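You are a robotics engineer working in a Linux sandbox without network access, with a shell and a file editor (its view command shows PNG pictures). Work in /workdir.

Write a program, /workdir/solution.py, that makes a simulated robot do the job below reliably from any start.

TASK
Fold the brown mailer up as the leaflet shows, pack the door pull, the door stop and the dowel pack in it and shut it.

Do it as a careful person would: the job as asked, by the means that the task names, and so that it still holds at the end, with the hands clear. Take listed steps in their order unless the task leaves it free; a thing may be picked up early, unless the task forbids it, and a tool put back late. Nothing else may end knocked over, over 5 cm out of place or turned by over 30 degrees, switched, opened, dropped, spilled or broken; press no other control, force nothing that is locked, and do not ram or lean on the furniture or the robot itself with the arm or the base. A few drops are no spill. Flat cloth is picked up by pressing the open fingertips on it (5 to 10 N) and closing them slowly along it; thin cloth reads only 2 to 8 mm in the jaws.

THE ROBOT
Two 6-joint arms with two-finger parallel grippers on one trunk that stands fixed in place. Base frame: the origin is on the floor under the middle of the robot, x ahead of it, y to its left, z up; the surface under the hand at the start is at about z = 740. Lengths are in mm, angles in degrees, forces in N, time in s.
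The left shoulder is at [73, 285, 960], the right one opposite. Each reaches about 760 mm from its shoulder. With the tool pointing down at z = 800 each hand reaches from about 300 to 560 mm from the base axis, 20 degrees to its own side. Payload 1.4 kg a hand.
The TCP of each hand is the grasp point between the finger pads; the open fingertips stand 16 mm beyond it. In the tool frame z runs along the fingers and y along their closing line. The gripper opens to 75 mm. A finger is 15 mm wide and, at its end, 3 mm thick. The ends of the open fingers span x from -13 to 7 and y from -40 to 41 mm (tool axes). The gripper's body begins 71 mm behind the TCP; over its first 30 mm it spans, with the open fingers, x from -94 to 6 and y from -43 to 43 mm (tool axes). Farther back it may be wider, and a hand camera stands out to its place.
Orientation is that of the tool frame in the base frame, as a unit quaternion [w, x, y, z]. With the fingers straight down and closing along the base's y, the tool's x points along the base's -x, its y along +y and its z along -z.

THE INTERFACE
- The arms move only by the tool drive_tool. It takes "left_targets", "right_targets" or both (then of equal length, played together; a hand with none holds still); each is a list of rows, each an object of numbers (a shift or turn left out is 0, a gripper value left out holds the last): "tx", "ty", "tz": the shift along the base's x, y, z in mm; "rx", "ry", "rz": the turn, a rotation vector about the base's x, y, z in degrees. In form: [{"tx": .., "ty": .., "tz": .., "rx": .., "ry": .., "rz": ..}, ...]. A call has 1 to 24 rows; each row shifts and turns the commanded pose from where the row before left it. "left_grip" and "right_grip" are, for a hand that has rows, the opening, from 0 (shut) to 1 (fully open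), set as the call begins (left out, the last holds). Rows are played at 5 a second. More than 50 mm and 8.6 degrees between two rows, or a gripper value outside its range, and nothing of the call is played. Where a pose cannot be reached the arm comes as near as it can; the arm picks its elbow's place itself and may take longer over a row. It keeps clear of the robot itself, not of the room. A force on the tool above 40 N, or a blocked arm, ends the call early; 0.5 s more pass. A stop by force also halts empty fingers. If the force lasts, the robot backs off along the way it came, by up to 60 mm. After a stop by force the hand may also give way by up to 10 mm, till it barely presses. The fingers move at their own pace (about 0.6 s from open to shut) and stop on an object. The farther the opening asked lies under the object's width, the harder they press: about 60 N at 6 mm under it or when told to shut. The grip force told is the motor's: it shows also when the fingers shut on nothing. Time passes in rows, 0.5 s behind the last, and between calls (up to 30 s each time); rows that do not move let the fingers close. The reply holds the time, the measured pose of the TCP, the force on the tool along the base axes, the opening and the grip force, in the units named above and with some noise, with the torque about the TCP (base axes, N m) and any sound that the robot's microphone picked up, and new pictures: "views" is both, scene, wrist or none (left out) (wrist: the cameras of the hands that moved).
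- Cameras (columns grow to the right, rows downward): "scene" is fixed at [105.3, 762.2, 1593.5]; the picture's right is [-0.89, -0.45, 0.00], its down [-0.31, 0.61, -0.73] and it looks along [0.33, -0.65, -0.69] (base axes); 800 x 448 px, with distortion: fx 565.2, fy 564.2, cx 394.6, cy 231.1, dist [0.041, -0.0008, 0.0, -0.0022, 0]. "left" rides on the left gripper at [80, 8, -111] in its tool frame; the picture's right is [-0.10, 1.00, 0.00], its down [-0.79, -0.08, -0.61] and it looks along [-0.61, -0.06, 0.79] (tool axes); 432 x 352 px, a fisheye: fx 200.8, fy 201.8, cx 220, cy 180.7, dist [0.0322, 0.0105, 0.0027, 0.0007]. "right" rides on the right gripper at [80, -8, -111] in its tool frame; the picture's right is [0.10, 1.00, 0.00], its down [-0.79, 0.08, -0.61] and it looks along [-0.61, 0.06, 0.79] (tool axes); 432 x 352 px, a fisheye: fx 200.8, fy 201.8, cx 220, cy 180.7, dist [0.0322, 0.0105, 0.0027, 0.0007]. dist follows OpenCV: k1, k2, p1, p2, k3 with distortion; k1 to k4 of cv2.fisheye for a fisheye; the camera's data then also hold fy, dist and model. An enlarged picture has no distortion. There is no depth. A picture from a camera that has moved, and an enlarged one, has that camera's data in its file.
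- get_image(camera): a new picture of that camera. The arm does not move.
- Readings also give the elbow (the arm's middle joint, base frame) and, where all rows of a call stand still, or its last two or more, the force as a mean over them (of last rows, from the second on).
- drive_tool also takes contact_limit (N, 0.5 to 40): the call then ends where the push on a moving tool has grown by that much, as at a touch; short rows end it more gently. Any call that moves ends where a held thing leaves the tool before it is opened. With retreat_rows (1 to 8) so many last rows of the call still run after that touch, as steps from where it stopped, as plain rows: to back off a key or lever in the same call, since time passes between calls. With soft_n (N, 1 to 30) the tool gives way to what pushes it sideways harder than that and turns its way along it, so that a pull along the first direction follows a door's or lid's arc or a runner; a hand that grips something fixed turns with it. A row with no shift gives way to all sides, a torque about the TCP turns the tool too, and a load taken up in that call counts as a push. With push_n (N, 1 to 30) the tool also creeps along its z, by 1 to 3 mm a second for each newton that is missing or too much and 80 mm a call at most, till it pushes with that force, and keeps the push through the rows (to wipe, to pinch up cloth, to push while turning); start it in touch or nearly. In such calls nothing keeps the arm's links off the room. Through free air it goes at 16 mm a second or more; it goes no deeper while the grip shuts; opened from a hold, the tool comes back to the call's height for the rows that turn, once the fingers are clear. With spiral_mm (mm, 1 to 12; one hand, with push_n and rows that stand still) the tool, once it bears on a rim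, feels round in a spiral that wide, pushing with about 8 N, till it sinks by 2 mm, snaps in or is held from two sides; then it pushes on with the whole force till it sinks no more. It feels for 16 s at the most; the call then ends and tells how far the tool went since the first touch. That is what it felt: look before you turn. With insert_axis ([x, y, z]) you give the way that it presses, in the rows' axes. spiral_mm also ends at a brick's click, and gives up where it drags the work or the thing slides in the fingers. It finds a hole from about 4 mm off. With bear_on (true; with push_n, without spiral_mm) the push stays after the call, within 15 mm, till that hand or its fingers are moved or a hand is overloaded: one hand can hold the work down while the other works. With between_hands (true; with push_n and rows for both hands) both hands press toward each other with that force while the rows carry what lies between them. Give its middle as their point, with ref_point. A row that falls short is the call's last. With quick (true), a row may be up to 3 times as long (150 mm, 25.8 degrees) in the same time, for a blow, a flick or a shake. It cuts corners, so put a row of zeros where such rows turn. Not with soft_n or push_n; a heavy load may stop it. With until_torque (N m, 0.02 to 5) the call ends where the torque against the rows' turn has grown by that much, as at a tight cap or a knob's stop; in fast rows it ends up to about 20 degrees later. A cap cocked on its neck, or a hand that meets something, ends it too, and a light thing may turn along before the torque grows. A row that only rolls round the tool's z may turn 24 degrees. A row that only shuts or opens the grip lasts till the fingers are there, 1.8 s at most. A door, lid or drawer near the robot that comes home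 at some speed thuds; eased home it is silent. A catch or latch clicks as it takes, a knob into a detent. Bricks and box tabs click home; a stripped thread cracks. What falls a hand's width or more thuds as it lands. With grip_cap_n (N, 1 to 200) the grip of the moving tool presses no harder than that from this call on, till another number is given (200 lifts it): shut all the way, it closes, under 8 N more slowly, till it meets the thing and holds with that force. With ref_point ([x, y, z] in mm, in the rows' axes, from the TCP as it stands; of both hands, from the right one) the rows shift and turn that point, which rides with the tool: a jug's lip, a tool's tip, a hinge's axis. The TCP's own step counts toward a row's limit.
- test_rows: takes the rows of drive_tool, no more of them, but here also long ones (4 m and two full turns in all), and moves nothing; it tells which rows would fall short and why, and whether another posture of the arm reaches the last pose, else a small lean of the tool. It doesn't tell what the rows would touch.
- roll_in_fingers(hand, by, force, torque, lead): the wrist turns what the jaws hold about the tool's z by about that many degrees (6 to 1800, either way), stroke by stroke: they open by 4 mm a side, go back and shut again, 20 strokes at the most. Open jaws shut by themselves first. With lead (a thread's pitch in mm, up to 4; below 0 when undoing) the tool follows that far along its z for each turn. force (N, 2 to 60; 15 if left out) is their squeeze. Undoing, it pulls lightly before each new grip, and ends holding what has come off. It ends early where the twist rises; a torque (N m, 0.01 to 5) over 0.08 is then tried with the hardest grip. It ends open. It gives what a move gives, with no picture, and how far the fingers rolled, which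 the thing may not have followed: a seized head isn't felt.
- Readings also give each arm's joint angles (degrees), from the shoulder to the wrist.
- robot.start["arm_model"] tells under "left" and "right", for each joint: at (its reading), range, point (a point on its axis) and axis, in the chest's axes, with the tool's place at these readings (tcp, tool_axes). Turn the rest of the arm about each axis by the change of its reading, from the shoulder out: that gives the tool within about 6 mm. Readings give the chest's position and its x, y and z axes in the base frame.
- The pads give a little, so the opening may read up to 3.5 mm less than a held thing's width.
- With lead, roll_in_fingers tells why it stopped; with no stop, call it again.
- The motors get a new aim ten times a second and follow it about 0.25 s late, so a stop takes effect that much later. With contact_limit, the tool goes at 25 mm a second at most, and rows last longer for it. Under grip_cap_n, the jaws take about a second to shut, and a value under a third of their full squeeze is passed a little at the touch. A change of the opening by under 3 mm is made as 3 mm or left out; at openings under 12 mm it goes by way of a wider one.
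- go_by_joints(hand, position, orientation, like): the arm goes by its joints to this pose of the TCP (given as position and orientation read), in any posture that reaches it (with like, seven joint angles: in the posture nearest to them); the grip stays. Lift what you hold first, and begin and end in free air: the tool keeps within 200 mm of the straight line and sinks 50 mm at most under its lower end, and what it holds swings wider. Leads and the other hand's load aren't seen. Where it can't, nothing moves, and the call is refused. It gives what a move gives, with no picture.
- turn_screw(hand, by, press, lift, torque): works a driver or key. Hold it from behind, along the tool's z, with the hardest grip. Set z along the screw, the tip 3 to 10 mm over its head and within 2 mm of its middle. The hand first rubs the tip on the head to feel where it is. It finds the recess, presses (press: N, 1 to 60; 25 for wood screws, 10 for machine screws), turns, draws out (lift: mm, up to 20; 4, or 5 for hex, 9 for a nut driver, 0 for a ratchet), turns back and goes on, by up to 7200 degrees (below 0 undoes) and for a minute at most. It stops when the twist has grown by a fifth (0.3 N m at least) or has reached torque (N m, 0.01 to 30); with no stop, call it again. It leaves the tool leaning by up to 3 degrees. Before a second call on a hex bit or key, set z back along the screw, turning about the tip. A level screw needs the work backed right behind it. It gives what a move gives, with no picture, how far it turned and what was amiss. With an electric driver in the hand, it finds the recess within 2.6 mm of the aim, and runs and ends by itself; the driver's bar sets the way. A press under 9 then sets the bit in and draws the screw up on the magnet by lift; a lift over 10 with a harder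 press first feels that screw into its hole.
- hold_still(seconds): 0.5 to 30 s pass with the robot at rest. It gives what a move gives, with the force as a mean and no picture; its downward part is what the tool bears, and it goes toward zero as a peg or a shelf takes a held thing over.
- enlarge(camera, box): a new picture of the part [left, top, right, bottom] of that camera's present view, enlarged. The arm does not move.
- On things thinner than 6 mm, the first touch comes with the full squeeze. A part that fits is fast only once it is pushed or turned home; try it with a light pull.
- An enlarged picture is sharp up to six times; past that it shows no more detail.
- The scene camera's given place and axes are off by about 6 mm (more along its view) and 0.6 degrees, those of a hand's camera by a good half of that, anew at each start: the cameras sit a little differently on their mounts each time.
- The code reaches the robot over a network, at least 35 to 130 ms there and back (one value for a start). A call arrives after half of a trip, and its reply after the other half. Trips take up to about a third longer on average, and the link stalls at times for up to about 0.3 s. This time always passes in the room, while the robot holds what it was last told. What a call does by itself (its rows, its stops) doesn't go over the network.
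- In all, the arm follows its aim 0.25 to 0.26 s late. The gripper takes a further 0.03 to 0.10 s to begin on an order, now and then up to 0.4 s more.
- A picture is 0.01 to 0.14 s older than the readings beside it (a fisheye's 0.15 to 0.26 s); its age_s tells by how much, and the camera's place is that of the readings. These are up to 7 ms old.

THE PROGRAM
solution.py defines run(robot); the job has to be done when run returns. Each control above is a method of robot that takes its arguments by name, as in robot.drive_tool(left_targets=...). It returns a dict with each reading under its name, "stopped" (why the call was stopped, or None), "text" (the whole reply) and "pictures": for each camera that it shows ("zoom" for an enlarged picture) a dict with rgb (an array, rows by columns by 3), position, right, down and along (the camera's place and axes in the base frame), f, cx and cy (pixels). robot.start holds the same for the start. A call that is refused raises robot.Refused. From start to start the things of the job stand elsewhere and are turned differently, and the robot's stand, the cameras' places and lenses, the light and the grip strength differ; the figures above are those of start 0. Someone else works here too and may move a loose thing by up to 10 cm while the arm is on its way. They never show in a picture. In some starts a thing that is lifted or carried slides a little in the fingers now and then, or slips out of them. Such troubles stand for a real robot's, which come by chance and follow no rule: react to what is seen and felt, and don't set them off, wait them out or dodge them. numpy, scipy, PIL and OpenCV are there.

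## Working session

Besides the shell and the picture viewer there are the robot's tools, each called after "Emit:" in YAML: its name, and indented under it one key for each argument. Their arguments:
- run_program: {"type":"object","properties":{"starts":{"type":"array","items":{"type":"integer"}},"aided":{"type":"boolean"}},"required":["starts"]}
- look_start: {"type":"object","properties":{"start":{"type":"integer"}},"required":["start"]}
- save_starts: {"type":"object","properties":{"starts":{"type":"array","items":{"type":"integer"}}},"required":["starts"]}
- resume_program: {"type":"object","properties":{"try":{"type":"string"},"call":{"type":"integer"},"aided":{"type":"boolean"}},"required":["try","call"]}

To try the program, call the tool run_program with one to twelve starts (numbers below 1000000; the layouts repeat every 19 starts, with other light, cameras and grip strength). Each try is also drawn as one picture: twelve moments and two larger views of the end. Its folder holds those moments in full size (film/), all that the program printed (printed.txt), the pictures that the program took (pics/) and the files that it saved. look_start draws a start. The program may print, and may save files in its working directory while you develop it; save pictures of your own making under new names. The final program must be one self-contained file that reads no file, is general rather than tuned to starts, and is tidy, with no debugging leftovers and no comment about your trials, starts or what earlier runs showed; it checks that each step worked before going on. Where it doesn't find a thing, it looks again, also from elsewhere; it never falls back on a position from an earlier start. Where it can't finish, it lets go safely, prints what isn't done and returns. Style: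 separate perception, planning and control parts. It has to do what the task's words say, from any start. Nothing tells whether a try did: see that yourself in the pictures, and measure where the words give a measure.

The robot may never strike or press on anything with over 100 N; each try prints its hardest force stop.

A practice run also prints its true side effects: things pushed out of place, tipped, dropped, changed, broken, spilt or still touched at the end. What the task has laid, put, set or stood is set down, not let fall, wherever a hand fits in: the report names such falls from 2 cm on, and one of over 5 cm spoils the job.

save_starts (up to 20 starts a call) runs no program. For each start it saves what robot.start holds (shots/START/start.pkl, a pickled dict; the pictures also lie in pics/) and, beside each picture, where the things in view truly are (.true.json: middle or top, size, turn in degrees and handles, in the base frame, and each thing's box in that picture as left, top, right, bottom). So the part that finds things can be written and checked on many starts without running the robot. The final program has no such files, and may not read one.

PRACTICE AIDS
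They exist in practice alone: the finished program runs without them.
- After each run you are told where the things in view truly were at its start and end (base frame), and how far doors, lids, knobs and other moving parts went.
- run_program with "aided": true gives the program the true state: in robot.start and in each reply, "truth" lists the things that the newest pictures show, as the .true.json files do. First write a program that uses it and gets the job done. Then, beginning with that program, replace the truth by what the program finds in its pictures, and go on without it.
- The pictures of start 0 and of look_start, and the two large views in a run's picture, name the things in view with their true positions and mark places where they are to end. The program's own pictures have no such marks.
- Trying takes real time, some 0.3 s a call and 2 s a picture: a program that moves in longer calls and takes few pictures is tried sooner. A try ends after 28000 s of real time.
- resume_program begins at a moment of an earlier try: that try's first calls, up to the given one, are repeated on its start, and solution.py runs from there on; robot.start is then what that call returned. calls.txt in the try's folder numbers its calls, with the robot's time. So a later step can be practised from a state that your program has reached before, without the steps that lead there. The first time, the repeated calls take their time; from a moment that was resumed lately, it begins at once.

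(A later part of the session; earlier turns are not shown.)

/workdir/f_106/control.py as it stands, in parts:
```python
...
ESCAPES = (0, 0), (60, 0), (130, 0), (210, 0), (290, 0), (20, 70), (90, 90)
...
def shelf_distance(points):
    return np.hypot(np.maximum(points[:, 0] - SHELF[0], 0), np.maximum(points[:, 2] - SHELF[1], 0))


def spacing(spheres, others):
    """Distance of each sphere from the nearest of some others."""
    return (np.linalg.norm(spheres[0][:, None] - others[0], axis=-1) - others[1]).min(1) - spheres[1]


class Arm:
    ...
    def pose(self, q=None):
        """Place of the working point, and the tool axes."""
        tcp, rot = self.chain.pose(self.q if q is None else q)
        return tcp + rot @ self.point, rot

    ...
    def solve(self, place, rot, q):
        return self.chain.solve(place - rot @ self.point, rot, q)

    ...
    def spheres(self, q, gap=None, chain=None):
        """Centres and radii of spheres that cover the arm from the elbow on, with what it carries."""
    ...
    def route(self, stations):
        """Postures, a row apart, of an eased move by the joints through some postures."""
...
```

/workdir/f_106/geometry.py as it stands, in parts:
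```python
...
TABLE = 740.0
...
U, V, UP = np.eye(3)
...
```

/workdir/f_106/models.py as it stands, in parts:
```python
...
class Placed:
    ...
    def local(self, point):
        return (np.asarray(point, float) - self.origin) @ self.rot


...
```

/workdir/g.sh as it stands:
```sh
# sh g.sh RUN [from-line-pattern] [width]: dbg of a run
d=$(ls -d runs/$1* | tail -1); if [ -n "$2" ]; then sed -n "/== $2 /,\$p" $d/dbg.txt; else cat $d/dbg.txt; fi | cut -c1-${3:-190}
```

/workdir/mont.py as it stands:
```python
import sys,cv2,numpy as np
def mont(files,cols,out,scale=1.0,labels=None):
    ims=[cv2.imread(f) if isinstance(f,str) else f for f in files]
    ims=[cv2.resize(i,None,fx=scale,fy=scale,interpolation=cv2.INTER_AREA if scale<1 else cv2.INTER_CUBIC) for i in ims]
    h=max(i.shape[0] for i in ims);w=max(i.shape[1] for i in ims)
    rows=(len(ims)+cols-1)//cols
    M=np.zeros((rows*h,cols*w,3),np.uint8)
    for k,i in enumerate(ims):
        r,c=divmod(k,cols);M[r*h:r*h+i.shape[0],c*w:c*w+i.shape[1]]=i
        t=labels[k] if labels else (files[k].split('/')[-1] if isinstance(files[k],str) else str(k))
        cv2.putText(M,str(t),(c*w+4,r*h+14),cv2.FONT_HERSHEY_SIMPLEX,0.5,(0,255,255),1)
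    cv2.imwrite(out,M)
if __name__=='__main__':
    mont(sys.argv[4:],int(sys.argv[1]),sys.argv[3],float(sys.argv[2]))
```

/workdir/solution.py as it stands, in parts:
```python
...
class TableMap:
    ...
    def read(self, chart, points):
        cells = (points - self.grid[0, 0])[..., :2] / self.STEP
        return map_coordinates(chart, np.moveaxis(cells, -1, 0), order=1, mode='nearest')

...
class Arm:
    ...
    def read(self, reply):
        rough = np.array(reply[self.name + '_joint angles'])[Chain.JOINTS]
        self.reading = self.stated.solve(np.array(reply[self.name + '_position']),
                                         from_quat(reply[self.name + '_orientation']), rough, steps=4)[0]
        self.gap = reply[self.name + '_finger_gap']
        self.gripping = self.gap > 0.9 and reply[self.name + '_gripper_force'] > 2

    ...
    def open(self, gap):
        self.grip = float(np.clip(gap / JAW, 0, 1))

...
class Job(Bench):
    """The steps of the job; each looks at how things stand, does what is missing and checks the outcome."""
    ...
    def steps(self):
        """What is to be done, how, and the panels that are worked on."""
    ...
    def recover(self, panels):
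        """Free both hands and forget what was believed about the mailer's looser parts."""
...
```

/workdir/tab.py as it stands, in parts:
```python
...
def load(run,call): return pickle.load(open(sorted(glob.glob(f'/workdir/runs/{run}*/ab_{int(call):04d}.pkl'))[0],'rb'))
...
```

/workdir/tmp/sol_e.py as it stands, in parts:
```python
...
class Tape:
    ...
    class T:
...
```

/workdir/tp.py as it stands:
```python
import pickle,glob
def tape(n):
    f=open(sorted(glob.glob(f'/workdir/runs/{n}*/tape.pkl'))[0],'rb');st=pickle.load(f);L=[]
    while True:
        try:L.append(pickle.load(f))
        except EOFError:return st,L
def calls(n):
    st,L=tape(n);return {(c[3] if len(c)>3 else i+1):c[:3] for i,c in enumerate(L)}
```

```bash
cd /workdir && cat f/bench.py; sed -n 322,415p f/job.py
```

```text
from planning import *

REACH = 730
FIRM = 40


class Bench(Rig):
    """The robot with its cameras, and what it knows of the table and the things on it."""

    def __init__(self, robot):
        super().__init__(robot)
        self.cameras = {arm: HandCamera(arm, robot.start) for arm in self.arms}
        self.box = self.table = None
        self.wares, self.locked = {}, set()
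        self.views, self.doubts, self.shift, self.lead_of = [], {}, 12, {}
        self.rounds = 0

    def obstacles(self, but=None):
        things = [self.box, self.table, *(ware for name, ware in self.wares.items() if name != but)]
        return np.vstack([np.zeros((1, 3)), *(thing.cloud() for thing in things if thing)])

    def shoot(self, arm):
        picture = self.call('get_image', camera=arm.name)['pictures'][arm.name]
        return self.cameras[arm].view(picture, self.other(arm))

    def shoot_from(self, arm, place, rot):
        arm.use()
        self.travel(arm, place, rot)
        self.go(still=3)
        return self.shoot(arm)

    def views_of(self, arm, target, distance, count=3, facing=None):
        """Pictures of a target from one place after another."""
        other = self.other(arm)
        arm.use()
        poses = viewpoints(arm, target, distance, cKDTree(self.obstacles()), other.spheres(other.wanted), facing)
        for pose in islice(poses, 0, 2 * count, 2):
            yield self.shoot_from(arm, *pose)

    def find_blank(self):
        """Rough pose of the flat blank, from where the hands are or else from over the table."""
        def sighting(view):
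            blank = search_blank(view)
            return register(view, blank)[1], blank

        fitting, blank = max((sighting(self.shoot(arm)) for arm in self.arms), key=lambda found: found[0])
        self.rest(*self.arms)
        for arm in self.arms:
            for pose in survey_poses(arm)[:2]:
                if fitting < 100:
                    fitting, blank = sighting(self.shoot_from(arm, *pose))
            self.rest(arm)
        require(fitting >= 100, 'the mailer is not to be seen')
        return blank

    def calibrate(self):
        """Learn where the hands and their cameras truly are, with the flat blank as the pattern."""
        blank, sightings = self.find_blank(), []
        self.rounds += 1
        for arm in self.arms:
            camera, lags, views = self.cameras[arm], [], []
            target = (blank.point((0, 50, 0)) + (400, 90 * arm.side, TABLE)) / 2
            for pose in calibration_poses(arm, target, 10, self.rounds):
                view, fitting = sight_blank(self.shoot_from(arm, *pose), blank)
                lags.append(arm.wanted - arm.q)
                if fitting > 100:
                    views.append(view)
                    sightings.append((camera, arm.q, view))
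            require(len(views) >= 6, 'the mailer is not seen well enough')
            arm.bias = arm.bias + 0.7 * np.mean(lags, 0)
            camera.learn_table(views, blank)
            self.rest(arm)
        blank, misfit = fit_arms(sightings, blank)
        require(misfit < 2.5, 'the views of the mailer do not agree')
        self.box = blank

    def survey(self, arms):
        views = []
        for arm in arms:
            views += [self.shoot_from(arm, *pose) for pose in survey_poses(arm)]
            views.append(self.shoot_from(arm, *arm.home))
        return views

    def candidates(self, views, name, near=None):
        """Where a ware seems to lie within reach, off the other wares."""
        others = [ware for other, ware in self.wares.items() if other != name]
        return [ware for ware in find_wares(views, name, self.box, self.table, near)
                if np.linalg.norm(ware.origin - self.nearer(ware).base) < REACH
                and all(np.linalg.norm(ware.origin - other.origin) > 20 for other in others)]

    def nearer(self, ware):
        return self.left if ware.y > 0 else self.right

    def close_look(self, ware):
        """A ware as it is seen from close by, at or near a place, or None."""
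        arm = self.nearer(ware)
        self.rest(self.other(arm))
        arm.open(JAW)
        for view in self.views_of(arm, ware.origin, 270, 2):
            for found in self.candidates([view], ware.name, ware):
                return found
        return None

    def look_inside(self, name):
        """A ware as it is seen in the open box, or None."""
        self.expect()
        self.rest(self.left)
        for view in self.views_of(self.right, self.box.origin, 360, 2):
            found = self.absorb(view) and find_packed(view, name, self.box)
            if found:
                return found
        return None

    def look_about(self, name):
        """A ware as it is seen somewhere on the table, or None."""
        self.rest(*self.arms)
        guesses = self.candidates(self.survey(self.arms), name)
        return next(filter(None, map(self.close_look, guesses[:3])), None)

    def locate(self, name):
        """Look for a ware where it last lay, and else in the box and all over the table."""
        last = self.wares.get(name)
        found = last and not last.packed and self.close_look(last)
        if not found:
            self.wares.pop(name, None)
            found = self.locked and self.look_inside(name) or self.look_about(name)
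        require(found, f'the {name} is not to be found')
        self.wares[name] = found
        return found

    def expect(self, folds=None, doubt=0, shift=12):
        """The mailer has been touched: these folds should now be so, give or take a doubt."""
        if self.views:
            self.views, self.doubts, self.shift = [], {}, 0
        self.box = self.box.folded(folds or {})
        self.doubts.update(dict.fromkeys(folds or {}, doubt))
        self.shift = max(self.shift, shift)

    def doubt(self, doubts):
        """Allow for so many degrees, at least, in these folds at the next look."""
        self.doubts.update({name: max(doubt, self.doubts.get(name, 0)) for name, doubt in doubts.items()})

    def loose(self):
        """The panels that stand off the table and can still swing."""
        return [name for name, face in zip(PANELS, self.box.faces())
                if face[:, 2].max() > TABLE + 25 and name not in self.locked | {'base'}]

    def absorb(self, view):
        """Fit the mailer to a new view, with those taken since it was touched; tells whether it was found."""
        doubts = {**dict.fromkeys(self.loose(), 7), **{name: doubt for name, doubt in self.doubts.items() if doubt}}
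        fit = fit_mailer(self.box, [*self.views[-2:], view], doubts, self.shift)
        if fit.quality >= 0.68:
            self.box, self.views, self.lead_of = fit.box, fit.taken, fit.lead
        return fit.quality >= 0.68

    def inspect(self, arm, panel='base', facing=None):
        """Look at the mailer, unless it has been seen since it was touched, and again till a panel's fold is clear."""
        def clear():
            return self.views and self.lead_of.get(panel, np.inf) > 12

        if panel != 'base':
            self.doubt({panel: 20})
        spot = (dict(zip(PANELS, self.box.faces()))[panel].mean(0) + self.box.point((0, 0, 40))) / 2
        for view in () if clear() else self.views_of(arm, spot, 330, 3, facing):
            if self.absorb(view) and clear():
                break
        require(self.views, 'the mailer cannot be made out')
        return self.box

    def glance(self, arm, tolerance=25):
        """Play what is queued and check, from where the hand then is, that the mailer is still in its place."""
        before = self.box
        self.go(still=3)
        require(self.absorb(self.shoot(arm)) and self.box.apart(before) < tolerance, 'the mailer is not where it was')
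        return self.box

    def press_on(self, arm, place, force):
        """Queue a gentle landing on a place below, and a push on it."""
        arm.line(place + 12 * UP, speed=70)
        arm.line(place, speed=20)
        arm.line(force=-force * UP, rows=4)

    def approach(self, arm, place, rot, gap, distance=55):
        """Queue the way to a spot so far behind a pose, along the fingers, or less far if that is out of reach."""
        arm.use()
        arm.open(gap)
        spots = [place - part * distance * rot[:, 2] for part in (1, 0.8, 0.6)]
        self.travel(arm, min(spots, key=lambda spot: max(3, arm.posture(spot, rot)[1])), rot)

    def nip(self, arms, squeeze):
        """Shut the fingers on card, and make sure that it is between them."""
        for arm in arms:
            arm.open(0)
        self.go(still=5, grip_cap_n=squeeze)
        require(all(0.9 < arm.gap < 6 for arm in arms), 'the fingers missed the card')

    def release(self, arm, gap, back):
        """Let go of a panel and draw the fingers off it."""
        arm.relax(2)
        self.go()
        arm.open(gap)
        self.go(still=2)
        arm.shift(back=back)

    def lead(self, grips, goal, rows, ease=True):
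        """Queue the moves of hands that grip panels, and so take the mailer to another state."""
        start, poses = self.box, {arm: arm.planned() for arm in grips}
        for part in eased(rows) if ease else np.arange(1, rows + 1) / rows:
            state = start.toward(goal, part)
            for arm, panel in grips.items():
                arm.row(*riding(poses[arm], start.frames[panel], state.frames[panel]), NO_FORCE)
        self.box = goal
        self.expect()

    def back_away(self, arm):
        """Let go of any card, and leave by the way that is most free."""
        arm.relax(2)
        if arm.gripping and not len(arm.cargo):
            self.release(arm, arm.gap + 12, 30)
        arm.use()
        things, (place, rot) = cKDTree(self.obstacles()), arm.planned()

        def freedom(shift):
            found = [arm.solve(place + part * shift, rot, arm.wanted) for part in (0.3, 0.6, 1)]
            return sum(min(arm.room(q, things), 30) - 3 * miss for q, miss in found)

        if arm.adrift or arm.room(arm.wanted, things) < 20:
            ways = [up * UP - back * rot[:, 2] for up, back in ((0, 70), (50, 50), (80, 0), (15, 15))]
            arm.shift(max(ways, key=freedom), speed=70)
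        self.go()

    def hold_base(self, arm, wall, force):
        """Land a fingertip on the base and hold it down; a base that is tipped up is pressed flat."""
        arm.use()
        arm.open(0)
        self.travel(arm, *base_hold(self.box, wall, 85))
        box = self.glance(arm)
        arm.line(*base_hold(box, wall, 12), speed=70)
        arm.line(*base_hold(box, wall), speed=20)
        for tip in np.linspace(box.folds['base'], 0, 1 + int(box.folds['base'] / 3))[1:]:
            arm.line(*base_hold(box.folded({'base': tip}), wall), -2 * UP, speed=30)
        arm.line(base_hold(box.folded({'base': 0}), wall)[0], force=-force * UP, rows=5)
        self.go(grip_cap_n=FIRM)

    def fold_back_wall(self):
        left, right = self.arms
        if self.inspect(right).folds['back'] >= 76:
            return
        for wall, least in (('front', 10), ('back', 8)):
            if self.box.folds[wall] < least:
                self.lift_wall(wall)
        self.slide_blank(70)
        box = self.box
        place, rot, _ = BACK_PUSH.at(box.folded({'base': 0}), box.folds['back'])
        right.use()
        right.open(0)
        self.travel(right, place + 120 * UP + 70 * box.rot @ U, rot)
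        self.go(grip_cap_n=FIRM)
        self.hold_base(left, 'back', 18)
        if self.box.folds['base'] > 4:
            self.box = self.box.folded({'base': 0})
            self.expect({'back': self.box.folds['back']}, 10, 8)
        self.doubts.pop('base+back', None)
        box = self.glance(right, 45)
        start = box.folds['back']
        place, rot, _ = BACK_PUSH.at(box, start)
        right.line(place + 70 * box.rot @ U, rot)
        right.line(place, speed=60)
        self.sweep(right, BACK_PUSH, box, start, 127)
        for angle, force in ((135, 3), (143, 7), (149, 12), (154, 16)):
            place, rot, into = BACK_PUSH.at(box, angle)
            right.line(place, rot, force * unit(unit(into) - 2 * UP), rows=3)
        self.go(still=5)
        for _ in range(6):
            right.stiffen()
            right.brace()
            self.go(still=3)
        right.line(*BACK_PUSH.at(box, 140), rows=4)
        self.sweep(right, BACK_PUSH, box, 140, 70, like=110)
        right.shift(box.rot @ (120, 40, 60), force=NO_FORCE)
        self.go()
        self.expect({'back': 86}, 25, 20)
        self.doubt({'left back ear': 30, 'right back ear': 30})
        left.relax()
        left.shift(40 * UP, speed=80)
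        left.shift(20 * UP, 50)
        self.go()
        self.rest(left)
        require(self.inspect(right, 'back').folds['back'] >= 76, 'the back wall did not stay up')

    def fold_front_wall(self):
        left, right = self.arms
        box = self.inspect(right)
        if box.folds['front'] >= 70:
            return
        if box.folds['front'] < 15:
            self.lift_wall('front')
        box = self.box
        start = max(box.folds['front'] - 3, 24)
        place, rot, _ = FRONT_PUSH.at(box, start)
        left.use()
        left.open(0)
        self.travel(left, place + box.rot @ (-15, -35, 0), rot)
        self.go(grip_cap_n=FIRM)
        self.hold_base(right, 'front', 15)
        box = self.box
        left.line(FRONT_PUSH.at(box, start)[0], speed=50)
        self.sweep(left, FRONT_PUSH, box, start, 149)
        self.go(still=1)
        self.wait(7)
        self.sweep(left, FRONT_PUSH, box, 149, 70)
        left.shift(box.rot @ (-20, -30, 70), force=NO_FORCE)
        self.go()
        right.relax()
        right.line(box.point((45, 10, 40)))
        right.line(box.point((70, -25, 105)))
        self.go()
        self.expect({'front': 82}, 25)
        self.rest(right)
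        require(self.inspect(left, 'front').folds['front'] >= 70, 'the front wall did not stay up')

    def hold_wall(self, arm, spot):
        """Have an arm grip the front wall, take the mailer to a spot by it and hold it down there."""
        if self.holder is not arm:
```

```bash
cd /workdir && sh g.sh 107_start26 8 210 | head -70; grep spots runs/107_start*/dbg.txt | cut -c1-330
```

```text
[148] == 8 fold the back wall up  t=328 cpu=18
[151] see back/413 base+back/330 q 0.90 384 -61 -137 d [-1.7  1. ] 0.5 front=28(32) back=22(21) Rfe=4(0) Rbe=12
[154] see back/668 q 0.91 384 -62 -137 d [-0.5  2.3] 0.4 front=26(28) back=21(21) Rfe=14(0)
[169] see back/258 Lbe/2 Rbe/1 q 0.97 385 -61 -137 d [-2.4  1.5] 0.8 front=26(27) back=91(90) Rfe=13(0) Rbe=-26(-24) Lbe=2(-24)
[169] == 9 fold the front wall up  t=391 cpu=25
[170] SETBACK the right arm finds no free way ['fold_front_wall:2544', 'hold_base:2475', 'travel:1315']
[170]  l tip [ -56.8 -161.5   14.5] err [ 3.2 -5.1 -3.2] [-1.1 -0.7  0.2] gap 0.0
[170]  r tip [ 39.7  26.3 220.2] err [ 1.2 -0.6 -2.1] [ 0.3 -0.2 -0. ] gap 0.0
[171]  TRUE 382 -61 -137.8 tilt 0 back=90 front=27 Rbe=-24
[171]    true door pull [321.2 427.7 748. ] yaw 169.0 tilt 0
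[171]    true door stop [ 401.5 -498.9  748. ] yaw -90.0 tilt 0
[171]    true dowel pack [ 303.9 -422.9  748. ] yaw -149.0 tilt 0
[177] see front/27 back/319 lid/251 tuck/80 Rfe/16 Rbe/11 Rw/58 Lfe/12 Lbe/2 Lw/2 q 0.97 386 -60 -137 d [-3.2  1.5] 0.5 front=25(27) back=91(90) Rfe=11(0) Rbe=-24(-24) Lbe=-16(-24)
[180] see front/121 back/356 lid/281 tuck/81 Rfe/7 Rbe/29 Rw/91 Lfe/18 Lbe/4 Lw/3 q 0.88 385 -60 -137 d [-2.8  1. ] 0.6 front=24(27) back=91(89) Rbe=-23(-24) Lbe=-16
[189] see front/89 q 0.96 385 -62 -137 d [-0.9  1.9] 0.5 front=78(83) back=89(88) Rbe=-23(-24) Lbe=-17
[189] == 10 fold the right back ear in  t=466 cpu=35
[192] see front/133 q 0.96 384 -62 -137 d [0.5 1.1] 0.4 front=80(83) back=90(88) Rbe=-24 Lbe=-20(-24)
[200] see Rbe/23 q 0.98 426 5 -105 d [-0.1  1.1] 0.4 front=86(87) back=88(87) Rbe=-24 Lbe=-20(-24)
[209] see Rbe/19 back/72 q 0.99 427 6 -105 d [-1.7  2. ] 0.4 front=85(87) back=80(78) Rbe=85 Lbe=-20(-24)
[209] == 11 fold the right front ear in  t=526 cpu=39
[213] see Rfe/12 q 0.98 439 17 -89 d [-1.   0.5] 0.3 front=85(87) back=79(78) Rbe=88(86) Lbe=-21(-24)
[215] see Rfe/23 q 0.98 439 16 -88 d [-0.4  0.3] 0.4 front=83(87) back=79(78) Rbe=87(86) Lbe=-23(-24)
[224] see Rfe/16 back/25 q 0.98 441 17 -88 d [-0.3  1.9] 0.7 front=83(87) back=79(78) Rfe=90(91) Rbe=87 Lbe=-23(-24)
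[224] == 12 fold the left back ear in  t=568 cpu=44
[230] see q 0.98 441 17 -88 d [0.4 1.7] 0.8 front=78(83) back=79(78) Rfe=91(91) Rbe=86(86) Lbe=-23
[232] see q 0.93 440 17 -88 d [0.2 0. ] 0.9 front=81(83) back=81(78) Rfe=91(91) Rbe=86(86) Lbe=-23
[238] see Lbe/17 q 0.93 412 0 -75 d [0.5 1.9] 0.3 front=89(87) back=80(79) Rfe=91(91) Rbe=86(86) Lbe=-23
[238] SETBACK the left arm finds no free way ['fold_ear:2613', 'approach:2106', 'travel:1315']
[238]  l tip [-94.    9.4 220.1] err [ 2.  -4.2  0.2] [-0.6 -0.1 -0.1] gap 39.6
[238]  r tip [ 58.1 -69.   48.2] err [ 2.5 -1.  -3.5] [-0.2 -0.8 -0.1] gap 2.6
[239]  TRUE 410 0 -74.8 tilt 0 back=79 front=87 Rbe=86 Rfe=91
[239]    true door pull [321.2 427.7 748. ] yaw 169.0 tilt 0
[239]    true door stop [ 401.5 -498.9  748. ] yaw -90.0 tilt 0
[239]    true dowel pack [ 303.9 -422.9  748. ] yaw -149.0 tilt 0
[248] see front/52 back/56 lid/16 tuck/3 Rfe/12 Rbe/17 Rw/16 Lfe/7 Lbe/2 Lw/2 q 0.98 413 -1 -74 d [0.1 0.5] 0.2 front=79(83) back=80(79) Rfe=92(91) Rbe=86(86) Lbe=-23
[250] see front/90 back/284 lid/146 tuck/30 Rfe/53 Rbe/68 Rw/37 Lfe/11 Lbe/8 Lw/5 q 0.90 412 -0 -73 d [-0.4 -0.2] 0.3 front=82(83) back=81(79) Rfe=89(91) Rbe=85(86) Lbe=-24
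[256] see Lbe/22 q 0.96 413 2 -74 d [0.4 2.6] 0.5 front=89(87) back=80(79) Rfe=94(91) Rbe=85(86) Lbe=-22
[256] SETBACK the left arm finds no free way ['fold_ear:2613', 'approach:2106', 'travel:1315']
[256]  l tip [-93.    9.5 220. ] err [ 1.7 -3.7  0. ] [-0.5 -0.  -0. ] gap 39.6
[256]  r tip [ 59.7 -68.5  49.4] err [ 3.3  0.7 -2.3] [ 0.2 -0.9 -0.1] gap 2.6
[257]  TRUE 410 1 -74.8 tilt 0 back=79 front=87 Rbe=86 Rfe=91
[257]    true door pull [321.2 427.7 748. ] yaw 169.0 tilt 0
[257]    true door stop [ 401.5 -498.9  748. ] yaw -90.0 tilt 0
[257]    true dowel pack [ 303.9 -422.9  748. ] yaw -149.0 tilt 0
[266] see front/51 back/55 lid/15 tuck/3 Rfe/13 Rbe/17 Rw/12 Lfe/7 Lbe/6 Lw/3 q 0.98 413 1 -73 d [0.4 0.4] 0.3 front=79(83) back=81(79) Rfe=94(91) Rbe=86(86) Lbe=-23
[268] see front/90 back/290 lid/139 tuck/30 Rfe/52 Rbe/67 Rw/35 Lfe/11 Lbe/10 Lw/6 q 0.91 412 1 -73 d [-0.  -0.3] 0.4 front=82(83) back=82(79) Rfe=90(91) Rbe=85(86) Lbe=-24 Lw=-5
[274] see Lbe/18 q 0.96 412 1 -74 d [0.  2.5] 0.7 front=89(87) back=81(79) Rfe=90(91) Rbe=85(86) Lbe=-23
[274] SETBACK the left arm finds no free way ['fold_ear:2613', 'approach:2106', 'travel:1315']
[274]  l tip [-93.4  10.1 220.6] err [ 1.9 -3.7  0.5] [-0.3 -0.2 -0.2] gap 39.6
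[274]  r tip [ 58.  -69.4  49.5] err [ 2.6 -0.3 -2.3] [ 0.2 -0.9  0.3] gap 2.6
[275]  TRUE 410 0 -74.8 tilt 0 back=79 front=87 Rbe=86 Rfe=91
[275]    true door pull [321.2 427.7 748. ] yaw 169.0 tilt 0
[275]    true door stop [ 401.5 -498.9  748. ] yaw -90.0 tilt 0
[275]    true dowel pack [ 303.9 -422.9  748. ] yaw -149.0 tilt 0
[284] see front/50 back/55 lid/15 tuck/3 Rfe/13 Rbe/16 Rw/14 Lfe/7 Lbe/6 Lw/2 q 0.99 412 0 -74 d [0.6 0.4] 0.0 front=80(83) back=81(79) Rfe=93(91) Rbe=87(86) Lbe=-23
[286] see front/99 back/291 lid/143 tuck/29 Rfe/48 Rbe/61 Rw/29 Lfe/10 Lbe/12 Lw/6 q 0.93 410 0 -74 d [-0.2 -0.6] 0.1 front=82(83) back=82(79) Rfe=91(91) Rbe=85(86) Lbe=-24 Lw=-4
[292] see Lbe/17 q 0.96 412 -1 -74 d [0.6 2.4] 0.4 front=89(87) back=81(79) Rfe=91(91) Rbe=85(85) Lbe=-23
[292] SETBACK the left arm finds no free way ['fold_ear:2613', 'approach:2106', 'travel:1315']
[292]  l tip [-95.   10.9 220. ] err [ 1.7 -3.6 -0.1] [-0.5 -0.1 -0.1] gap 39.6
[292]  r tip [ 57.1 -69.   48.6] err [ 2.6 -1.5 -3.2] [ 0.  -0.8 -0. ] gap 2.6
[293]  TRUE 409 -1 -74.8 tilt 0 back=79 front=87 Rbe=85 Rfe=91
[293]    true door pull [321.2 427.7 748. ] yaw 169.0 tilt 0
[293]    true door stop [ 401.5 -498.9  748. ] yaw -90.0 tilt 0
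[293]    true dowel pack [ 303.9 -422.9  748. ] yaw -149.0 tilt 0
[300] END t=761
runs/107_start26/dbg.txt:[70] spots walls(385,-70,-136) handover(522,15,-86) tuck(577,-186,-64) Lbe(410,0,-74) Lside(440,-20,-92) Rbe(425,0,-106) Rside(440,20,-88) table [ 221.8 -603.5] [925.3 691.9] {'door pull': (319, 428), 'door stop': (448, -425), 'dowel pack': (606, -251)}
runs/107_start31/dbg.txt:[70] spots walls(400,-40,-130) handover(522,15,-86) tuck(577,-186,-64) Lbe(425,0,-74) Lside(440,-20,-92) Rbe(425,0,-106) Rside(455,5,-88) table [ 208.4 -698. ] [915.  593.9] {'door pull': (563, 306), 'door stop': (566, -373), 'dowel pack': (436, -497)}
runs/107_start34/dbg.txt:[70] spots walls(400,-40,-130) handover(522,15,-86) tuck(577,-186,-64) Lbe(410,0,-74) Lside(440,-20,-92) Rbe(425,0,-106) Rside(440,5,-88) table [ 216.1 -706.6] [929.1 601.4] {'door pull': (380, 333), 'door stop': (459, -422), 'dowel pack': (582, -403)}
runs/107_start36/dbg.txt:[70] spots walls(400,-40,-130) handover(522,15,-86) tuck(577,-186,-64) Lbe(425,0,-74) Lside(440,-20,-92) Rbe(425,0,-106) Rside(440,20,-82) table [ 222.2 -600.6] [934.3 700.5] {'door pull': (474, 260), 'door stop': (308, -303), 'dowel pack': (662, -336)}
runs/107_start37/dbg.txt:[70] spots walls(430,-70,-136) handover(522,15,-86) tuck(577,-201,-64) Lbe(425,0,-74) Lside(440,-20,-92) Rbe(425,0,-106) Rside(440,20,-88) table [ 261.1 -553.1] [969.1 834.7] {'door pull': (598, 464), 'door stop': (525, -213), 'dowel pack': (680, -212)}
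runs/107_start38/dbg.txt:[70] spots walls(400,-40,-130) handover(522,15,-86) tuck(577,-171,-64) Lbe(425,0,-74) Lside(440,-20,-92) Rbe(425,0,-106) Rside(455,5,-94) table [ 174.  -654.7] [882.1 650.9] {'door pull': (479, 161), 'door stop': (411, -472), 'dowel pack': (527, -308)}
```

```bash
cd /workdir && cat ck.py pv.py rc.py
```

```text
"load a checkpoint offline"
import sys,glob,pickle,types
g={'__name__':'x'};exec(compile(open('/workdir/solution.py').read(),'s','exec'),g);globals().update({k:v for k,v in g.items() if k!='__name__'})
def job(run,step):
    n,b=pickle.load(open(sorted(glob.glob(f'/workdir/runs/{run}*/ck_{step:02d}.pkl'))[0],'rb'));d,D.tie=pickle.loads(b)
    j=Job.__new__(Job);j.__dict__.update(d);return j
from tp import calls
def view_at(j,L,n):
    m=n
    while 'left_position' not in L[m][2]:m-=1
    for a in j.arms:a.read(L[m][2]);a.sense=np.zeros(6);a.played()
    name=L[n][1]['camera'];a=getattr(j,name);D.truth=L[n][2].get('truth',[])
    return j.cameras[a].view(L[n][2]['pictures'][name],j.other(a))
"montage of the pictures of given calls: python3 pv.py RUN cols scale call..."
import sys,cv2
from tp import calls
from mont import mont
L=calls(sys.argv[1]);ims=[];lab=[]
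for n in sys.argv[4:]:
    for k,p in L[int(n)][2]['pictures'].items():ims.append(p['rgb'][...,::-1].copy());lab.append(f'{n} {k}')
mont(ims,int(sys.argv[2]),'tmp/m.png',float(sys.argv[3]),lab)
"readings of calls: python3 rc.py RUN first last [hand]"
import sys,numpy as np
from tp import calls
np.set_printoptions(precision=1,suppress=True,linewidth=200)
L=calls(sys.argv[1])
for n in range(int(sys.argv[2]),int(sys.argv[3])+1):
    name,k,r=L[n]
    if isinstance(r,str):print(n,name,r);continue
    s=f"{n} {name[:5]} t={r.get('t',0):.1f}"
    for h in sys.argv[4:] or ('left','right'):
        if h+'_position' in r and (h+'_targets' in k or len(sys.argv)>4):
            s+=f" {h[0]}[{len(k.get(h+'_targets',[]))}] {np.array(r[h+'_position'])} F{np.array(r[h+'_wrist_force'])} gap {r[h+'_finger_gap']} g{r[h+'_gripper_force']}"
    print(s)
```

```bash
cd /workdir && cat tape.py tp.py; cat f/geometry.py | sed -n 60,136p
```

```text
import pickle as _pk
class Tape:
    "development only: records replies; replays the first calls of an earlier try before going live"
    def __init__(s,robot):
        s.r=robot;s.Refused=robot.Refused;s.old=[];s.n=0;s.f=open('tape.pkl','wb');s.start=robot.start
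        if RESUME:
            f=open(f'/workdir/runs/{RESUME[0]}/tape.pkl','rb');s.start=_pk.load(f);s.old=[_pk.load(f) for _ in range(RESUME[1])]
        _pk.dump(s.start,s.f)
    def __getattr__(s,name):
        def call(**k):
            if s.n<len(s.old):
                n0,k0,r=s.old[s.n]
                if n0!=name: raise RuntimeError(f'tape differs at {s.n+1}: {n0} vs {name}')
            else:
                try:r=dict(getattr(s.r,name)(**k))
                except s.Refused as e:r=str(e)
            s.n+=1;_pk.dump((name,k,r),s.f);s.f.flush()
            if s.n==len(s.old): open('dbg.txt','w').write(f'--- live after call {s.n}\n')
            if isinstance(r,str):raise s.Refused(r)
            return r
        return call
_run=run
def run(robot): _run(Tape(robot))
import pickle,glob
def tape(n):
    f=open(sorted(glob.glob(f'/workdir/runs/{n}*/tape.pkl'))[0],'rb');st=pickle.load(f);L=[]
    while True:
        try:L.append(pickle.load(f))
        except EOFError:return st,L
def calls(n):
    st,L=tape(n);return {(c[3] if len(c)>3 else i+1):c[:3] for i,c in enumerate(L)}
def from_quat(q):
    return Rotation.from_quat([q[1], q[2], q[3], q[0]]).as_matrix()


def axes(fingers, camera):
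    """Tool orientation from the way the fingers point and the side on which the camera sits."""
    z = unit(fingers)
    x = unit(np.asarray(camera, float) - z * (np.asarray(camera, float) @ z))
    return np.column_stack([x, np.cross(z, x), z])


def slope(azimuth, dip):
    """Direction toward an azimuth and down by an angle."""
    return np.array([cos(azimuth) * cos(dip), sin(azimuth) * cos(dip), -sin(dip)])


def leaning(azimuth, tilt=0, roll=0):
    """Tool orientation with the fingers tilted from straight down toward an azimuth."""
    return turn(UP, azimuth) @ turn((0, 1, 0), -tilt) @ np.diag([-1.0, 1, -1]) @ turn(UP, roll)


class Chain:
    """Kinematics of one arm."""
    JOINTS = [0, 1, 3, 4, 5, 6]
    STRETCHED = np.array([[180], [180], [158], [180], [180], [180]])

    def __init__(self, model, chest=(0, 0, 960.0)):
        self.at = np.array(model['at'])[self.JOINTS]
        self.range = np.minimum(np.array(model['range'])[self.JOINTS], self.STRETCHED)
        self.points = np.array(model['point'])[self.JOINTS] + chest
        self.axes = np.array([unit(model['axis'][j]) for j in self.JOINTS])
        self.tcp = np.array(model['tcp']) + chest
        self.rot = Rotation.from_matrix(np.array(model['tool_axes']).T).as_matrix()

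    def corrected(self, errors):
        """This chain with offsets in its six joints and a tilt of its mount."""
        chain, tilt, foot = copy.copy(self), from_rotvec(errors[6:9]), self.points[0]
        chain.at = self.at - errors[:6]
        chain.points, chain.tcp = foot + (self.points - foot) @ tilt.T, foot + tilt @ (self.tcp - foot)
        chain.axes, chain.rot = self.axes @ tilt.T, tilt @ self.rot
        return chain

    def links(self, q):
        """TCP, tool axes, and a point and the direction of each joint axis."""
        rot, shift, points, directions = np.eye(3), np.zeros(3), [], []
        for point, axis, angle in zip(self.points, self.axes, q - self.at):
            points.append(rot @ point + shift)
            directions.append(rot @ axis)
            step = turn(axis, angle)
            shift = shift + rot @ (point - step @ point)
            rot = rot @ step
        return rot @ self.tcp + shift, rot @ self.rot, np.array(points), np.array(directions)

    def pose(self, q):
        return self.links(q)[:2]

    def solve(self, tcp, rot, q, steps=60):
        """Joint angles for a pose, sought from q, and by how much they miss it."""
        low, high = self.range.T
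        best, damping = None, 100.0
        for _ in range(steps):
            p, r, points, directions = self.links(q)
            error = np.r_[tcp - p, 200 * np.radians(to_rotvec(rot @ r.T))]
            miss = np.linalg.norm(error)
            if best is None or miss < best[1]:
                best = q, miss, error, np.c_[np.cross(directions, p - points), 200 * directions].T
                damping = max(100.0, damping / 3)
            else:
                damping *= 6
            q, miss, error, jac = best
            if miss < 0.05 or damping > 1e7:
                break
            push = jac.T @ error
            jac = jac * ~(((q <= low) & (push < 0)) | ((q >= high) & (push > 0)))
            step = np.degrees(jac.T @ np.linalg.solve(jac @ jac.T + damping * np.eye(6), error))
            q = np.clip(q + step * 25 / max(25, np.abs(step).max()), low, high)
        return best[:2]
```

```bash
cd /workdir && cat f/models.py
```

```text
from geometry import *


def mailer_panels():
    """Outline, hinge and parent of each panel, in the plane of the flat blank: u across, v toward the lid."""
    panels = {}

    def add(name, parent, pivot, axis, outline):
        panels[name] = dict(parent=parent, pivot=np.array([*pivot, 0.0]), axis=np.array([*axis, 0.0]),
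                            outline=np.array(outline, float))

    def both(half):
        return half + [(-u, v) for u, v in half[::-1]]

    add('base', None, (0, 64), (-1, 0), both([(108.3, -64), (108.3, 64)]))
    add('front', 'base', (0, -64), (-1, 0),
        both([(0.1, -126), (6, -127.5), (10, -132), (11, -136.5), (105.3, -136.5), (105.3, -64)]))
    add('back', 'base', (0, 64), (1, 0), both([(105.3, 64), (105.3, 137)]))
    add('lid', 'back', (0, 137), (1, 0), both([(97.3, 137), (97.3, 261.4)]))
    add('tuck', 'lid', (0, 261.4), (1, 0),
        both([(93, 261.4), (93, 306), (91.3, 314.4), (86.6, 321.6), (79.4, 326.3), (71, 328)]))
    flaps = [
        ('front ear', 'front', 105,
         [(105, -135), (140, -132.5), (165, -119.3), (165, -71), (161, -67.3), (105, -67.3)]),
        ('back ear', 'back', 105, [(105, 67.3), (161, 67.3), (165, 71), (165, 119.3), (140, 132.5), (105, 135)]),
        ('outer', 'base', 108.3, [(108.3, -65.2), (181.3, -65.2), (181.3, 65.2), (108.3, 65.2)]),
        ('top', 'outer', 181.3, [(181.3, -61.3), (188.1, -61.2), (188.1, 61.2), (181.3, 61.3)]),
        ('inner', 'top', 188.1, [(188.1, -61.2), (259.7, -58.2), (259.7, 58.2), (188.1, 61.2)]),
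        ('wing', 'lid', 97.1, [(97.1, 139), (107, 140), (118, 144), (129, 151), (141, 162), (152, 175.5),
                               (162, 191), (162, 231), (97.1, 254)])]
    for side, s in (('right', 1), ('left', -1)):
        for name, parent, u, outline in flaps:
            parent = parent if parent in panels else f'{side} {parent}'
            add(f'{side} {name}', parent, (s * u, 0), (0, -s), [(s * a, b) for a, b in outline][::s])
    return panels


def inside(outline, points):
    """Which points lie in a polygon."""
    x, y = points[..., 0, None], points[..., 1, None]
    a, b = outline, np.roll(outline, -1, 0)
    lean = (b[:, 0] - a[:, 0]) / (b[:, 1] - a[:, 1] + 1e-12)
    return (((a[:, 1] > y) != (b[:, 1] > y)) & (x < a[:, 0] + lean * (y - a[:, 1]))).sum(-1) % 2 == 1


def fill(outline, step):
    """Points that cover a polygon and its rim."""
    low, high = outline.min(0), outline.max(0)
    grid = np.stack(np.meshgrid(*[np.arange(a + step / 2, b, step) for a, b in zip(low, high)]), -1).reshape(-1, 2)
    rim = [np.linspace(a, b, 1 + int(np.linalg.norm(b - a) / step), endpoint=False)
           for a, b in zip(outline, np.roll(outline, -1, 0))]
    points = np.vstack([grid[inside(outline, grid)], *rim])
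    return np.c_[points, np.zeros(len(points))]


def rim_samples():
    """Points along the rim of every panel: the panel's number, the point and the way out of the panel."""
    samples = []
    for number, panel in enumerate(PANELS.values()):
        for a, b in zip(panel['outline'], np.roll(panel['outline'], -1, 0)):
            count = round(np.linalg.norm(b - a) / 6.5)
            samples += [(number, [*(a + (i + 0.5) / count * (b - a)), 0], unit([b[1] - a[1], a[0] - b[0], 0]))
                        for i in range(count)]
    return [np.array(column) for column in zip(*samples)]


def panel_raster():
    """The number of the panel at each square millimetre of the blank, or -1."""
    raster = np.full((2 * RASTER, 2 * RASTER), -1, np.int8)
    for number, panel in enumerate(PANELS.values()):
        cv2.fillPoly(raster, [np.round(panel['outline'][:, ::-1] + RASTER).astype(np.int32)], number)
    return raster


def panel_at(points):
    i, j = np.moveaxis(np.clip(np.round(points[..., :2]) + RASTER, 0, 2 * RASTER - 1).astype(int), -1, 0)
    return PANEL_RASTER[i, j]


CARD = 3.0
RASTER = 340
PANELS = mailer_panels()
PANEL_RASTER = panel_raster()
SURFACES = [fill(panel['outline'], 9) for panel in PANELS.values()]
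RIM_PANEL, RIM_POINT, RIM_OUT = rim_samples()
BLANK_RIM = (panel_at(RIM_POINT + 2 * RIM_OUT) < 0) & (panel_at(RIM_POINT + 5 * RIM_OUT) < 0)


class Placed:
    """Something that lies level, at a place and a yaw."""

    def __init__(self, x, y, yaw, floor=TABLE):
        self.x, self.y, self.yaw = x, y, yaw
        self.rot = turn(UP, yaw)
        self.origin = np.array([x, y, floor])

    def point(self, local):
        return self.origin + np.asarray(local, float) @ self.rot.T

    def local(self, point):
        return (np.asarray(point, float) - self.origin) @ self.rot


class Mailer(Placed):
    """Where the mailer lies and how far each crease is folded; the base's own angle tips it up at the front."""

    def __init__(self, x, y, yaw, folds=None):
        super().__init__(x, y, yaw)
        self.folds = {**dict.fromkeys(PANELS, 0.0), **(folds or {})}

    def folded(self, folds):
        return Mailer(self.x, self.y, self.yaw, {**self.folds, **folds})

    def at(self, x, y, yaw):
        return Mailer(x, y, yaw, self.folds)

    def toward(self, goal, part):
        """The state that lies part of the way from this one to another."""
        folds = {name: angle + part * (goal.folds[name] - angle) for name, angle in self.folds.items()}
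        x, y, _ = self.origin + part * (goal.origin - self.origin)
        return Mailer(x, y, self.yaw + part * wrap(goal.yaw - self.yaw), folds)

    def apart(self, other):
        """How far the rim of the base lies from that of another."""
        return np.linalg.norm(self.origin - other.origin) + 2 * abs(wrap(self.yaw - other.yaw))

    @cached_property
    def frames(self):
        """Rotation and shift that take each panel's mid-plane from the flat blank into the room."""
        frames = {}
        for name, panel in PANELS.items():
            rot, shift = frames.get(panel['parent'], (self.rot, self.origin + UP * CARD / 2))
            fold = turn(panel['axis'], self.folds[name])
            frames[name] = rot @ fold, shift + rot @ (panel['pivot'] - fold @ panel['pivot'])
        return frames

    @cached_property
    def stacked(self):
        return [np.array(column) for column in zip(*self.frames.values())]

    def on(self, name, u, v, off=0.0):
        """Place of a point of the flat blank that rides with a panel, off its outer face, and the panel's axes."""
        rot, shift = self.frames[name]
        return rot @ [u, v, -off] + shift, rot

    def carried(self, numbers, points):
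        """Places of points of the flat blank that ride with the panels of these numbers."""
        rots, shifts = self.stacked
        return np.einsum('nij,nj->ni', rots[numbers], points) + shifts[numbers]

    def faces(self):
        return [panel['outline'] @ rot.T[:2] + shift
                for panel, (rot, shift) in zip(PANELS.values(), self.frames.values())]

    def cloud(self):
        return np.vstack([surface @ rot.T + shift for surface, (rot, shift) in zip(SURFACES, self.frames.values())])

    def cast(self, eye, points):
        """Distance from an eye to the first panel on its way to each point, or infinity, and that panel's number."""
        rots, shifts = self.stacked
        rays = (points - eye) / np.linalg.norm(points - eye, axis=1)[:, None]
        start, ways = np.einsum('pi,pij->pj', eye - shifts, rots)[:, None], rays @ rots
        distance = -start[..., 2] / (ways[..., 2] + 1e-9)
        hit = (panel_at(start + distance[..., None] * ways) == np.arange(len(rots))[:, None]) & (distance > 0)
        distance = np.where(hit, distance, np.inf)
        return distance.min(0), distance.argmin(0)


WARES = {
    'door pull': dict(profile=[(-65, 17), (-65, -17), (-45, -17), (-39, 4), (39, 4), (45, -17), (65, -17), (65, 17)],
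                      thickness=16, grip=(0, 10.5), width=13, twist=0, squeeze=35, lies=(0, 1, 3),
                      tint=(0.12, 0.1), on_card=(0.18, 0)),
    'door stop': dict(profile=[(-55, 15), (-55, -15), (55, -15), (55, -12)],
                      thickness=17, grip=(-16, -4.8), width=21, twist=-7, squeeze=25, lies=(0, 1, 2),
                      tint=(-0.1, 0.15), on_card=(0, 0.36)),
    'dowel pack': dict(profile=[(-40, 22.5), (-40, -22.5), (40, -22.5), (40, 22.5)],
                       thickness=16, grip=(0, 0), width=45, twist=0, squeeze=7, lies=(0, 1),
                       tint=(-0.5, 0.24), on_card=(-0.42, 0))}


class Ware(Placed):
    """A thing to be packed: a prism, rolled about its length by so many quarter turns."""

    def __init__(self, name, x, y, yaw, lie=0, floor=TABLE):
        super().__init__(x, y, yaw, floor)
        kind, roll = WARES[name], turn(U, 90 * lie)
        self.name, self.lie, self.squeeze, self.packed = name, lie, kind['squeeze'], floor == TABLE + CARD
        ends = np.array([[(u, v, s * kind['thickness'] / 2) for u, v in kind['profile']] for s in (-1, 1)]) @ roll.T
        self.corners = ends - UP * ends[..., 2].min()
        self.height = self.corners[..., 2].max()
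        self.grip = roll @ [*kind['grip'], 0] * [1, 1, 0]
        self.width = kind['thickness'] if lie % 2 else kind['width']
        self.twist = kind['twist'] * cos(90 * lie)

    def at(self, x, y, yaw, floor=TABLE):
        return Ware(self.name, x, y, yaw, self.lie, floor)

    def summit(self):
        """The point on its top above where it is gripped."""
        return self.point(self.grip + self.height * UP)

    def faces(self):
        near, far = self.point(self.corners)
        return [near, far, *np.stack([near, np.roll(near, -1, 0), np.roll(far, -1, 0), far], 1)]

    def top(self):
        return [max(self.faces(), key=lambda face: face[:, 2].mean() + np.ptp(face[:, :2], axis=0).sum() / 5)]

    def cloud(self):
        low, high = self.corners.min((0, 1)), self.corners.max((0, 1))
        footprint = np.array([low[:2], (high[0], low[1]), high[:2], (low[0], high[1])])
        return self.point(fill(footprint, 10) + UP * self.height)
```

```bash
cd /workdir && cp solution.py tmp/sol107.py && cat > rp.py <<'EOF'
"replay a step offline till a setback and save the state: python3 rp.py SOL RUN STEP [nth] -> tmp/st_RUN.pkl"
import sys,glob,pickle,os,types,traceback
sol,run,step=sys.argv[1],sys.argv[2],int(sys.argv[3]);nth=int(sys.argv[4]) if len(sys.argv)>4 else 1
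from tp import calls
L=calls(run)
g={'__name__':'x'};exec(compile(open(sol).read(),'s','exec'),g)
n,b=pickle.load(open(sorted(glob.glob(f'/workdir/runs/{run}*/ck_{step:02d}.pkl'))[0],'rb'));d,g['D'].tie=pickle.loads(b)
os.chdir('/workdir/tmp')
D=g['D'];D.n=n
class R:
    class Refused(Exception):pass
    start={}
    def __getattr__(s,name):
        def call(**k):
            D.n+=1;n0,k0,r=L[D.n]
            assert n0==name,(D.n,n0,name)
            if isinstance(r,str):raise R.Refused(r)
            if r.get('pictures'):D.truth=r.get('truth',[])
            return r
        return call
j=g['Job'].__new__(g['Job']);j.__dict__.update(d);j.robot=R();D.job=j
what,st,panels=j.steps()[step]
for i in range(nth):
    try: st();print('no setback');break
    except g['Setback'] as e:
        print(D.n,e)
        if i<nth-1: j.recover(panels);continue
        tb=e.__traceback__;fr={}
        while tb:
            f=tb.tb_frame;fr[f.f_code.co_name]={k:v for k,v in f.f_locals.items() if k not in('self','s','g','L','R','D','j','st','e','tb','f','fr') and not isinstance(v,(types.FunctionType,types.GeneratorType,types.ModuleType,type)) and f.f_code.co_name not in('<module>','new')};tb=tb.tb_next
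        j.robot=None;j.views=[g['_lean'](v) for v in j.views]
        pickle.dump((j.__dict__,fr),open(f'/workdir/tmp/st_{run}_{step}.pkl','wb'));print({k:list(v) for k,v in fr.items()})
EOF
cat >> ck.py <<'EOF'
def state(run,step):
    d,fr=pickle.load(open(f'/workdir/tmp/st_{run}_{step}.pkl','rb'));j=Job.__new__(Job);j.__dict__.update(d);return j,fr
EOF
python3 rp.py tmp/sol107.py 107_start26 12; python3 rp.py tmp/sol107.py 107_start26 9;  python3 rp.py tmp/sol107.py 107_start36 4; python3 rp.py tmp/sol107.py 107_start37 16
```

```text
238 the left arm finds no free way
{'<module>': [], 'fold_ear': ['arm', 'wall', 'push', 'box', 'start'], 'approach': ['arm', 'place', 'rot', 'gap', 'distance', 'spots'], 'travel': ['arm', 'place', 'rot', 'miss', 'other', 'least', 'best', 'way', 'route', 'worst', 'q', 'at_goal', 'at_start', 'beside', 'goal', 'start', 'things'], 'require': ['condition', 'complaint']}
170 the right arm finds no free way
{'<module>': [], 'fold_front_wall': ['left', 'right', 'box', 'start', 'place', 'rot', '_'], 'hold_base': ['arm', 'wall', 'force'], 'travel': ['arm', 'place', 'rot', 'miss', 'other', 'least', 'best', 'way', 'route', 'worst', 'q', 'at_goal', 'at_start', 'beside', 'goal', 'start', 'things'], 'require': ['condition', 'complaint']}
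102 the dowel pack cannot be reached
{'<module>': [], 'clear_away': ['name', 'ware'], 'park': ['ware', 'arm', 'others', 'goals'], 'new': [], 'transfer': ['arm', 'ware', 'way'], 'require': ['condition', 'complaint']}
390 the left arm cannot reach there
{'<module>': [], 'pack': ['name', 'ware', 'way'], 'new': [], 'transfer': ['arm', 'ware', 'way'], 'take': ['arm', 'ware', 'way', 'gap', 'place', 'rot', 'seen', 'spin', 'held'], 'line': ['place', 'rot', 'force', 'speed', 'spin', 'rows', 'p0', 'r0', 'f0', 'shift', 'swing', 'q', 'miss'], 'require': ['condition', 'complaint']}
```

```bash
cd /workdir && cat > u1.py <<'EOF'
from ck import *
for run,step in (('107_start26',12),('107_start26',9)):
    j,fr=state(run,step);T=fr['travel'];a=T['arm']
    print(run,step,'start',j.box.local(T['start']),'place',j.box.local(T['place']),'at_start',T['at_start'],'at_goal',T['at_goal'],'q0',a.wanted,'goal',T['goal'],'miss',T['miss'])
    things,beside=T['things'],T['beside']
    def parts(q):
        p,s=a.spheres(q)
        d=[things.query(p)[0]-s,p[:,2]-TABLE-s,shelf_distance(p)-s,spacing((p,s),beside)-20]
        return [f'{x.min():.0f}@{x.argmin()}' for x in d],len(p)
    print(parts(a.wanted),parts(T['goal']))
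    for q in a.route([T['goal']]): print('  ',j.box.local(a.pose(q)[0]),parts(q)[0])
    for h,b in ESCAPES:
        p,r=a.pose(T['goal']);q,m=a.solve(p+h*UP-b*r[:,2],r,T['goal']);print('in',h,b,round(m),parts(q)[0])
EOF
python3 u1.py
```

```text
107_start26 12 start [-96.   13.6 219.9] place [-158.5  108.4   32.4] at_start 35.088115622150966 at_goal -7.052820044940365 q0 [33.2 37.2 55.1 83.9 90.8 -3.5] goal [ -1.3  82.1  37.5  85.6  32.5 -34.4] miss 0.045361990243961016
(['35@15', '220@20', '246@20', '94@38'], 82) (['-7@81', '11@1', '194@70', '235@20'], 82)
   [-96.2  15.  216.6] ['31@15', '216@1', '246@20', '94@38']
   [-96.9  19.  207. ] ['19@15', '206@1', '246@20', '95@38']
   [-98.3  25.5 191.9] ['0@42', '189@0', '247@20', '99@38']
   [-101.    33.9  172.6] ['-11@47', '167@0', '249@20', '106@19']
   [-105.2   43.8  150.5] ['-23@63', '143@0', '249@69', '116@19']
   [-110.9   54.6  127.5] ['-11@63', '117@0', '246@69', '131@19']
   [-118.3   65.9  105. ] ['-7@31', '91@0', '238@70', '149@19']
   [-126.8   77.    84.3] ['-10@37', '68@0', '227@70', '170@19']
   [-135.8   87.3   66.3] ['-2@26', '48@0', '217@70', '190@20']
   [-144.6   96.1   51.8] ['2@20', '32@0', '208@70', '209@20']
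   [-151.9  102.8   41.1] ['-2@81', '20@1', '201@70', '223@20']
   [-156.8  106.9   34.6] ['-5@81', '13@1', '196@70', '232@20']
   [-158.5  108.4   32.4] ['-7@81', '11@1', '194@70', '235@20']
in 0 0 0 ['-7@81', '11@1', '194@70', '235@20']
in 60 0 4 ['-4@81', '70@1', '218@70', '214@20']
in 130 0 15 ['3@81', '138@1', '235@69', '203@20']
in 210 0 32 ['27@81', '213@1', '262@69', '211@20']
in 290 0 53 ['75@0', '286@1', '284@70', '229@20']
in 20 70 23 ['-13@81', '61@1', '214@70', '268@20']
in 90 90 43 ['-7@81', '134@1', '228@69', '270@20']
107_start26 9 start [ 38.5  26.9 222.3] place [38.  27.6 88.7] at_start 13.628470295100769 at_goal -3.27196837619271 q0 [29.7 29.8 66.6 83.9 89.4  2.8] goal [ 31.   24.  106.2  39.3  89.6  -7.3] miss 0.0011845579613944225
(['14@30', '222@1', '235@1', '235@42'], 82) (['-3@53', '88@1', '126@69', '171@42'], 82)
   [ 37.5  27.2 218.8] ['12@30', '219@1', '234@1', '233@42']
   [ 34.8  27.8 208.8] ['9@34', '209@1', '232@1', '228@42']
   [ 31.5  28.5 193.3] ['2@58', '193@1', '223@69', '221@42']
   [ 28.8  29.1 173.9] ['-12@48', '174@1', '206@69', '212@42']
   [ 27.8  29.3 152.7] ['-11@43', '152@1', '186@69', '205@42']
   [ 28.8  29.2 132. ] ['-11@38', '131@1', '167@69', '193@42']
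   [ 31.3  28.7 114. ] ['-7@38', '113@1', '150@69', '183@42']
   [ 34.5  28.2 100.2] ['-6@38', '99@1', '137@69', '176@42']
   [37.  27.7 91.6] ['-4@48', '91@1', '129@69', '172@42']
   [38.  27.6 88.7] ['-3@53', '88@1', '126@69', '171@42']
in 0 0 0 ['-3@53', '88@1', '126@69', '171@42']
in 60 0 0 ['-3@53', '148@1', '167@69', '203@42']
in 130 0 0 ['22@33', '218@1', '225@69', '235@42']
in 210 0 0 ['46@20', '298@1', '279@1', '273@42']
in 290 0 42 ['96@20', '355@1', '318@1', '285@42']
in 20 70 0 ['-0@58', '176@1', '182@69', '223@42']
in 90 90 0 ['34@20', '265@1', '244@1', '269@42']
```

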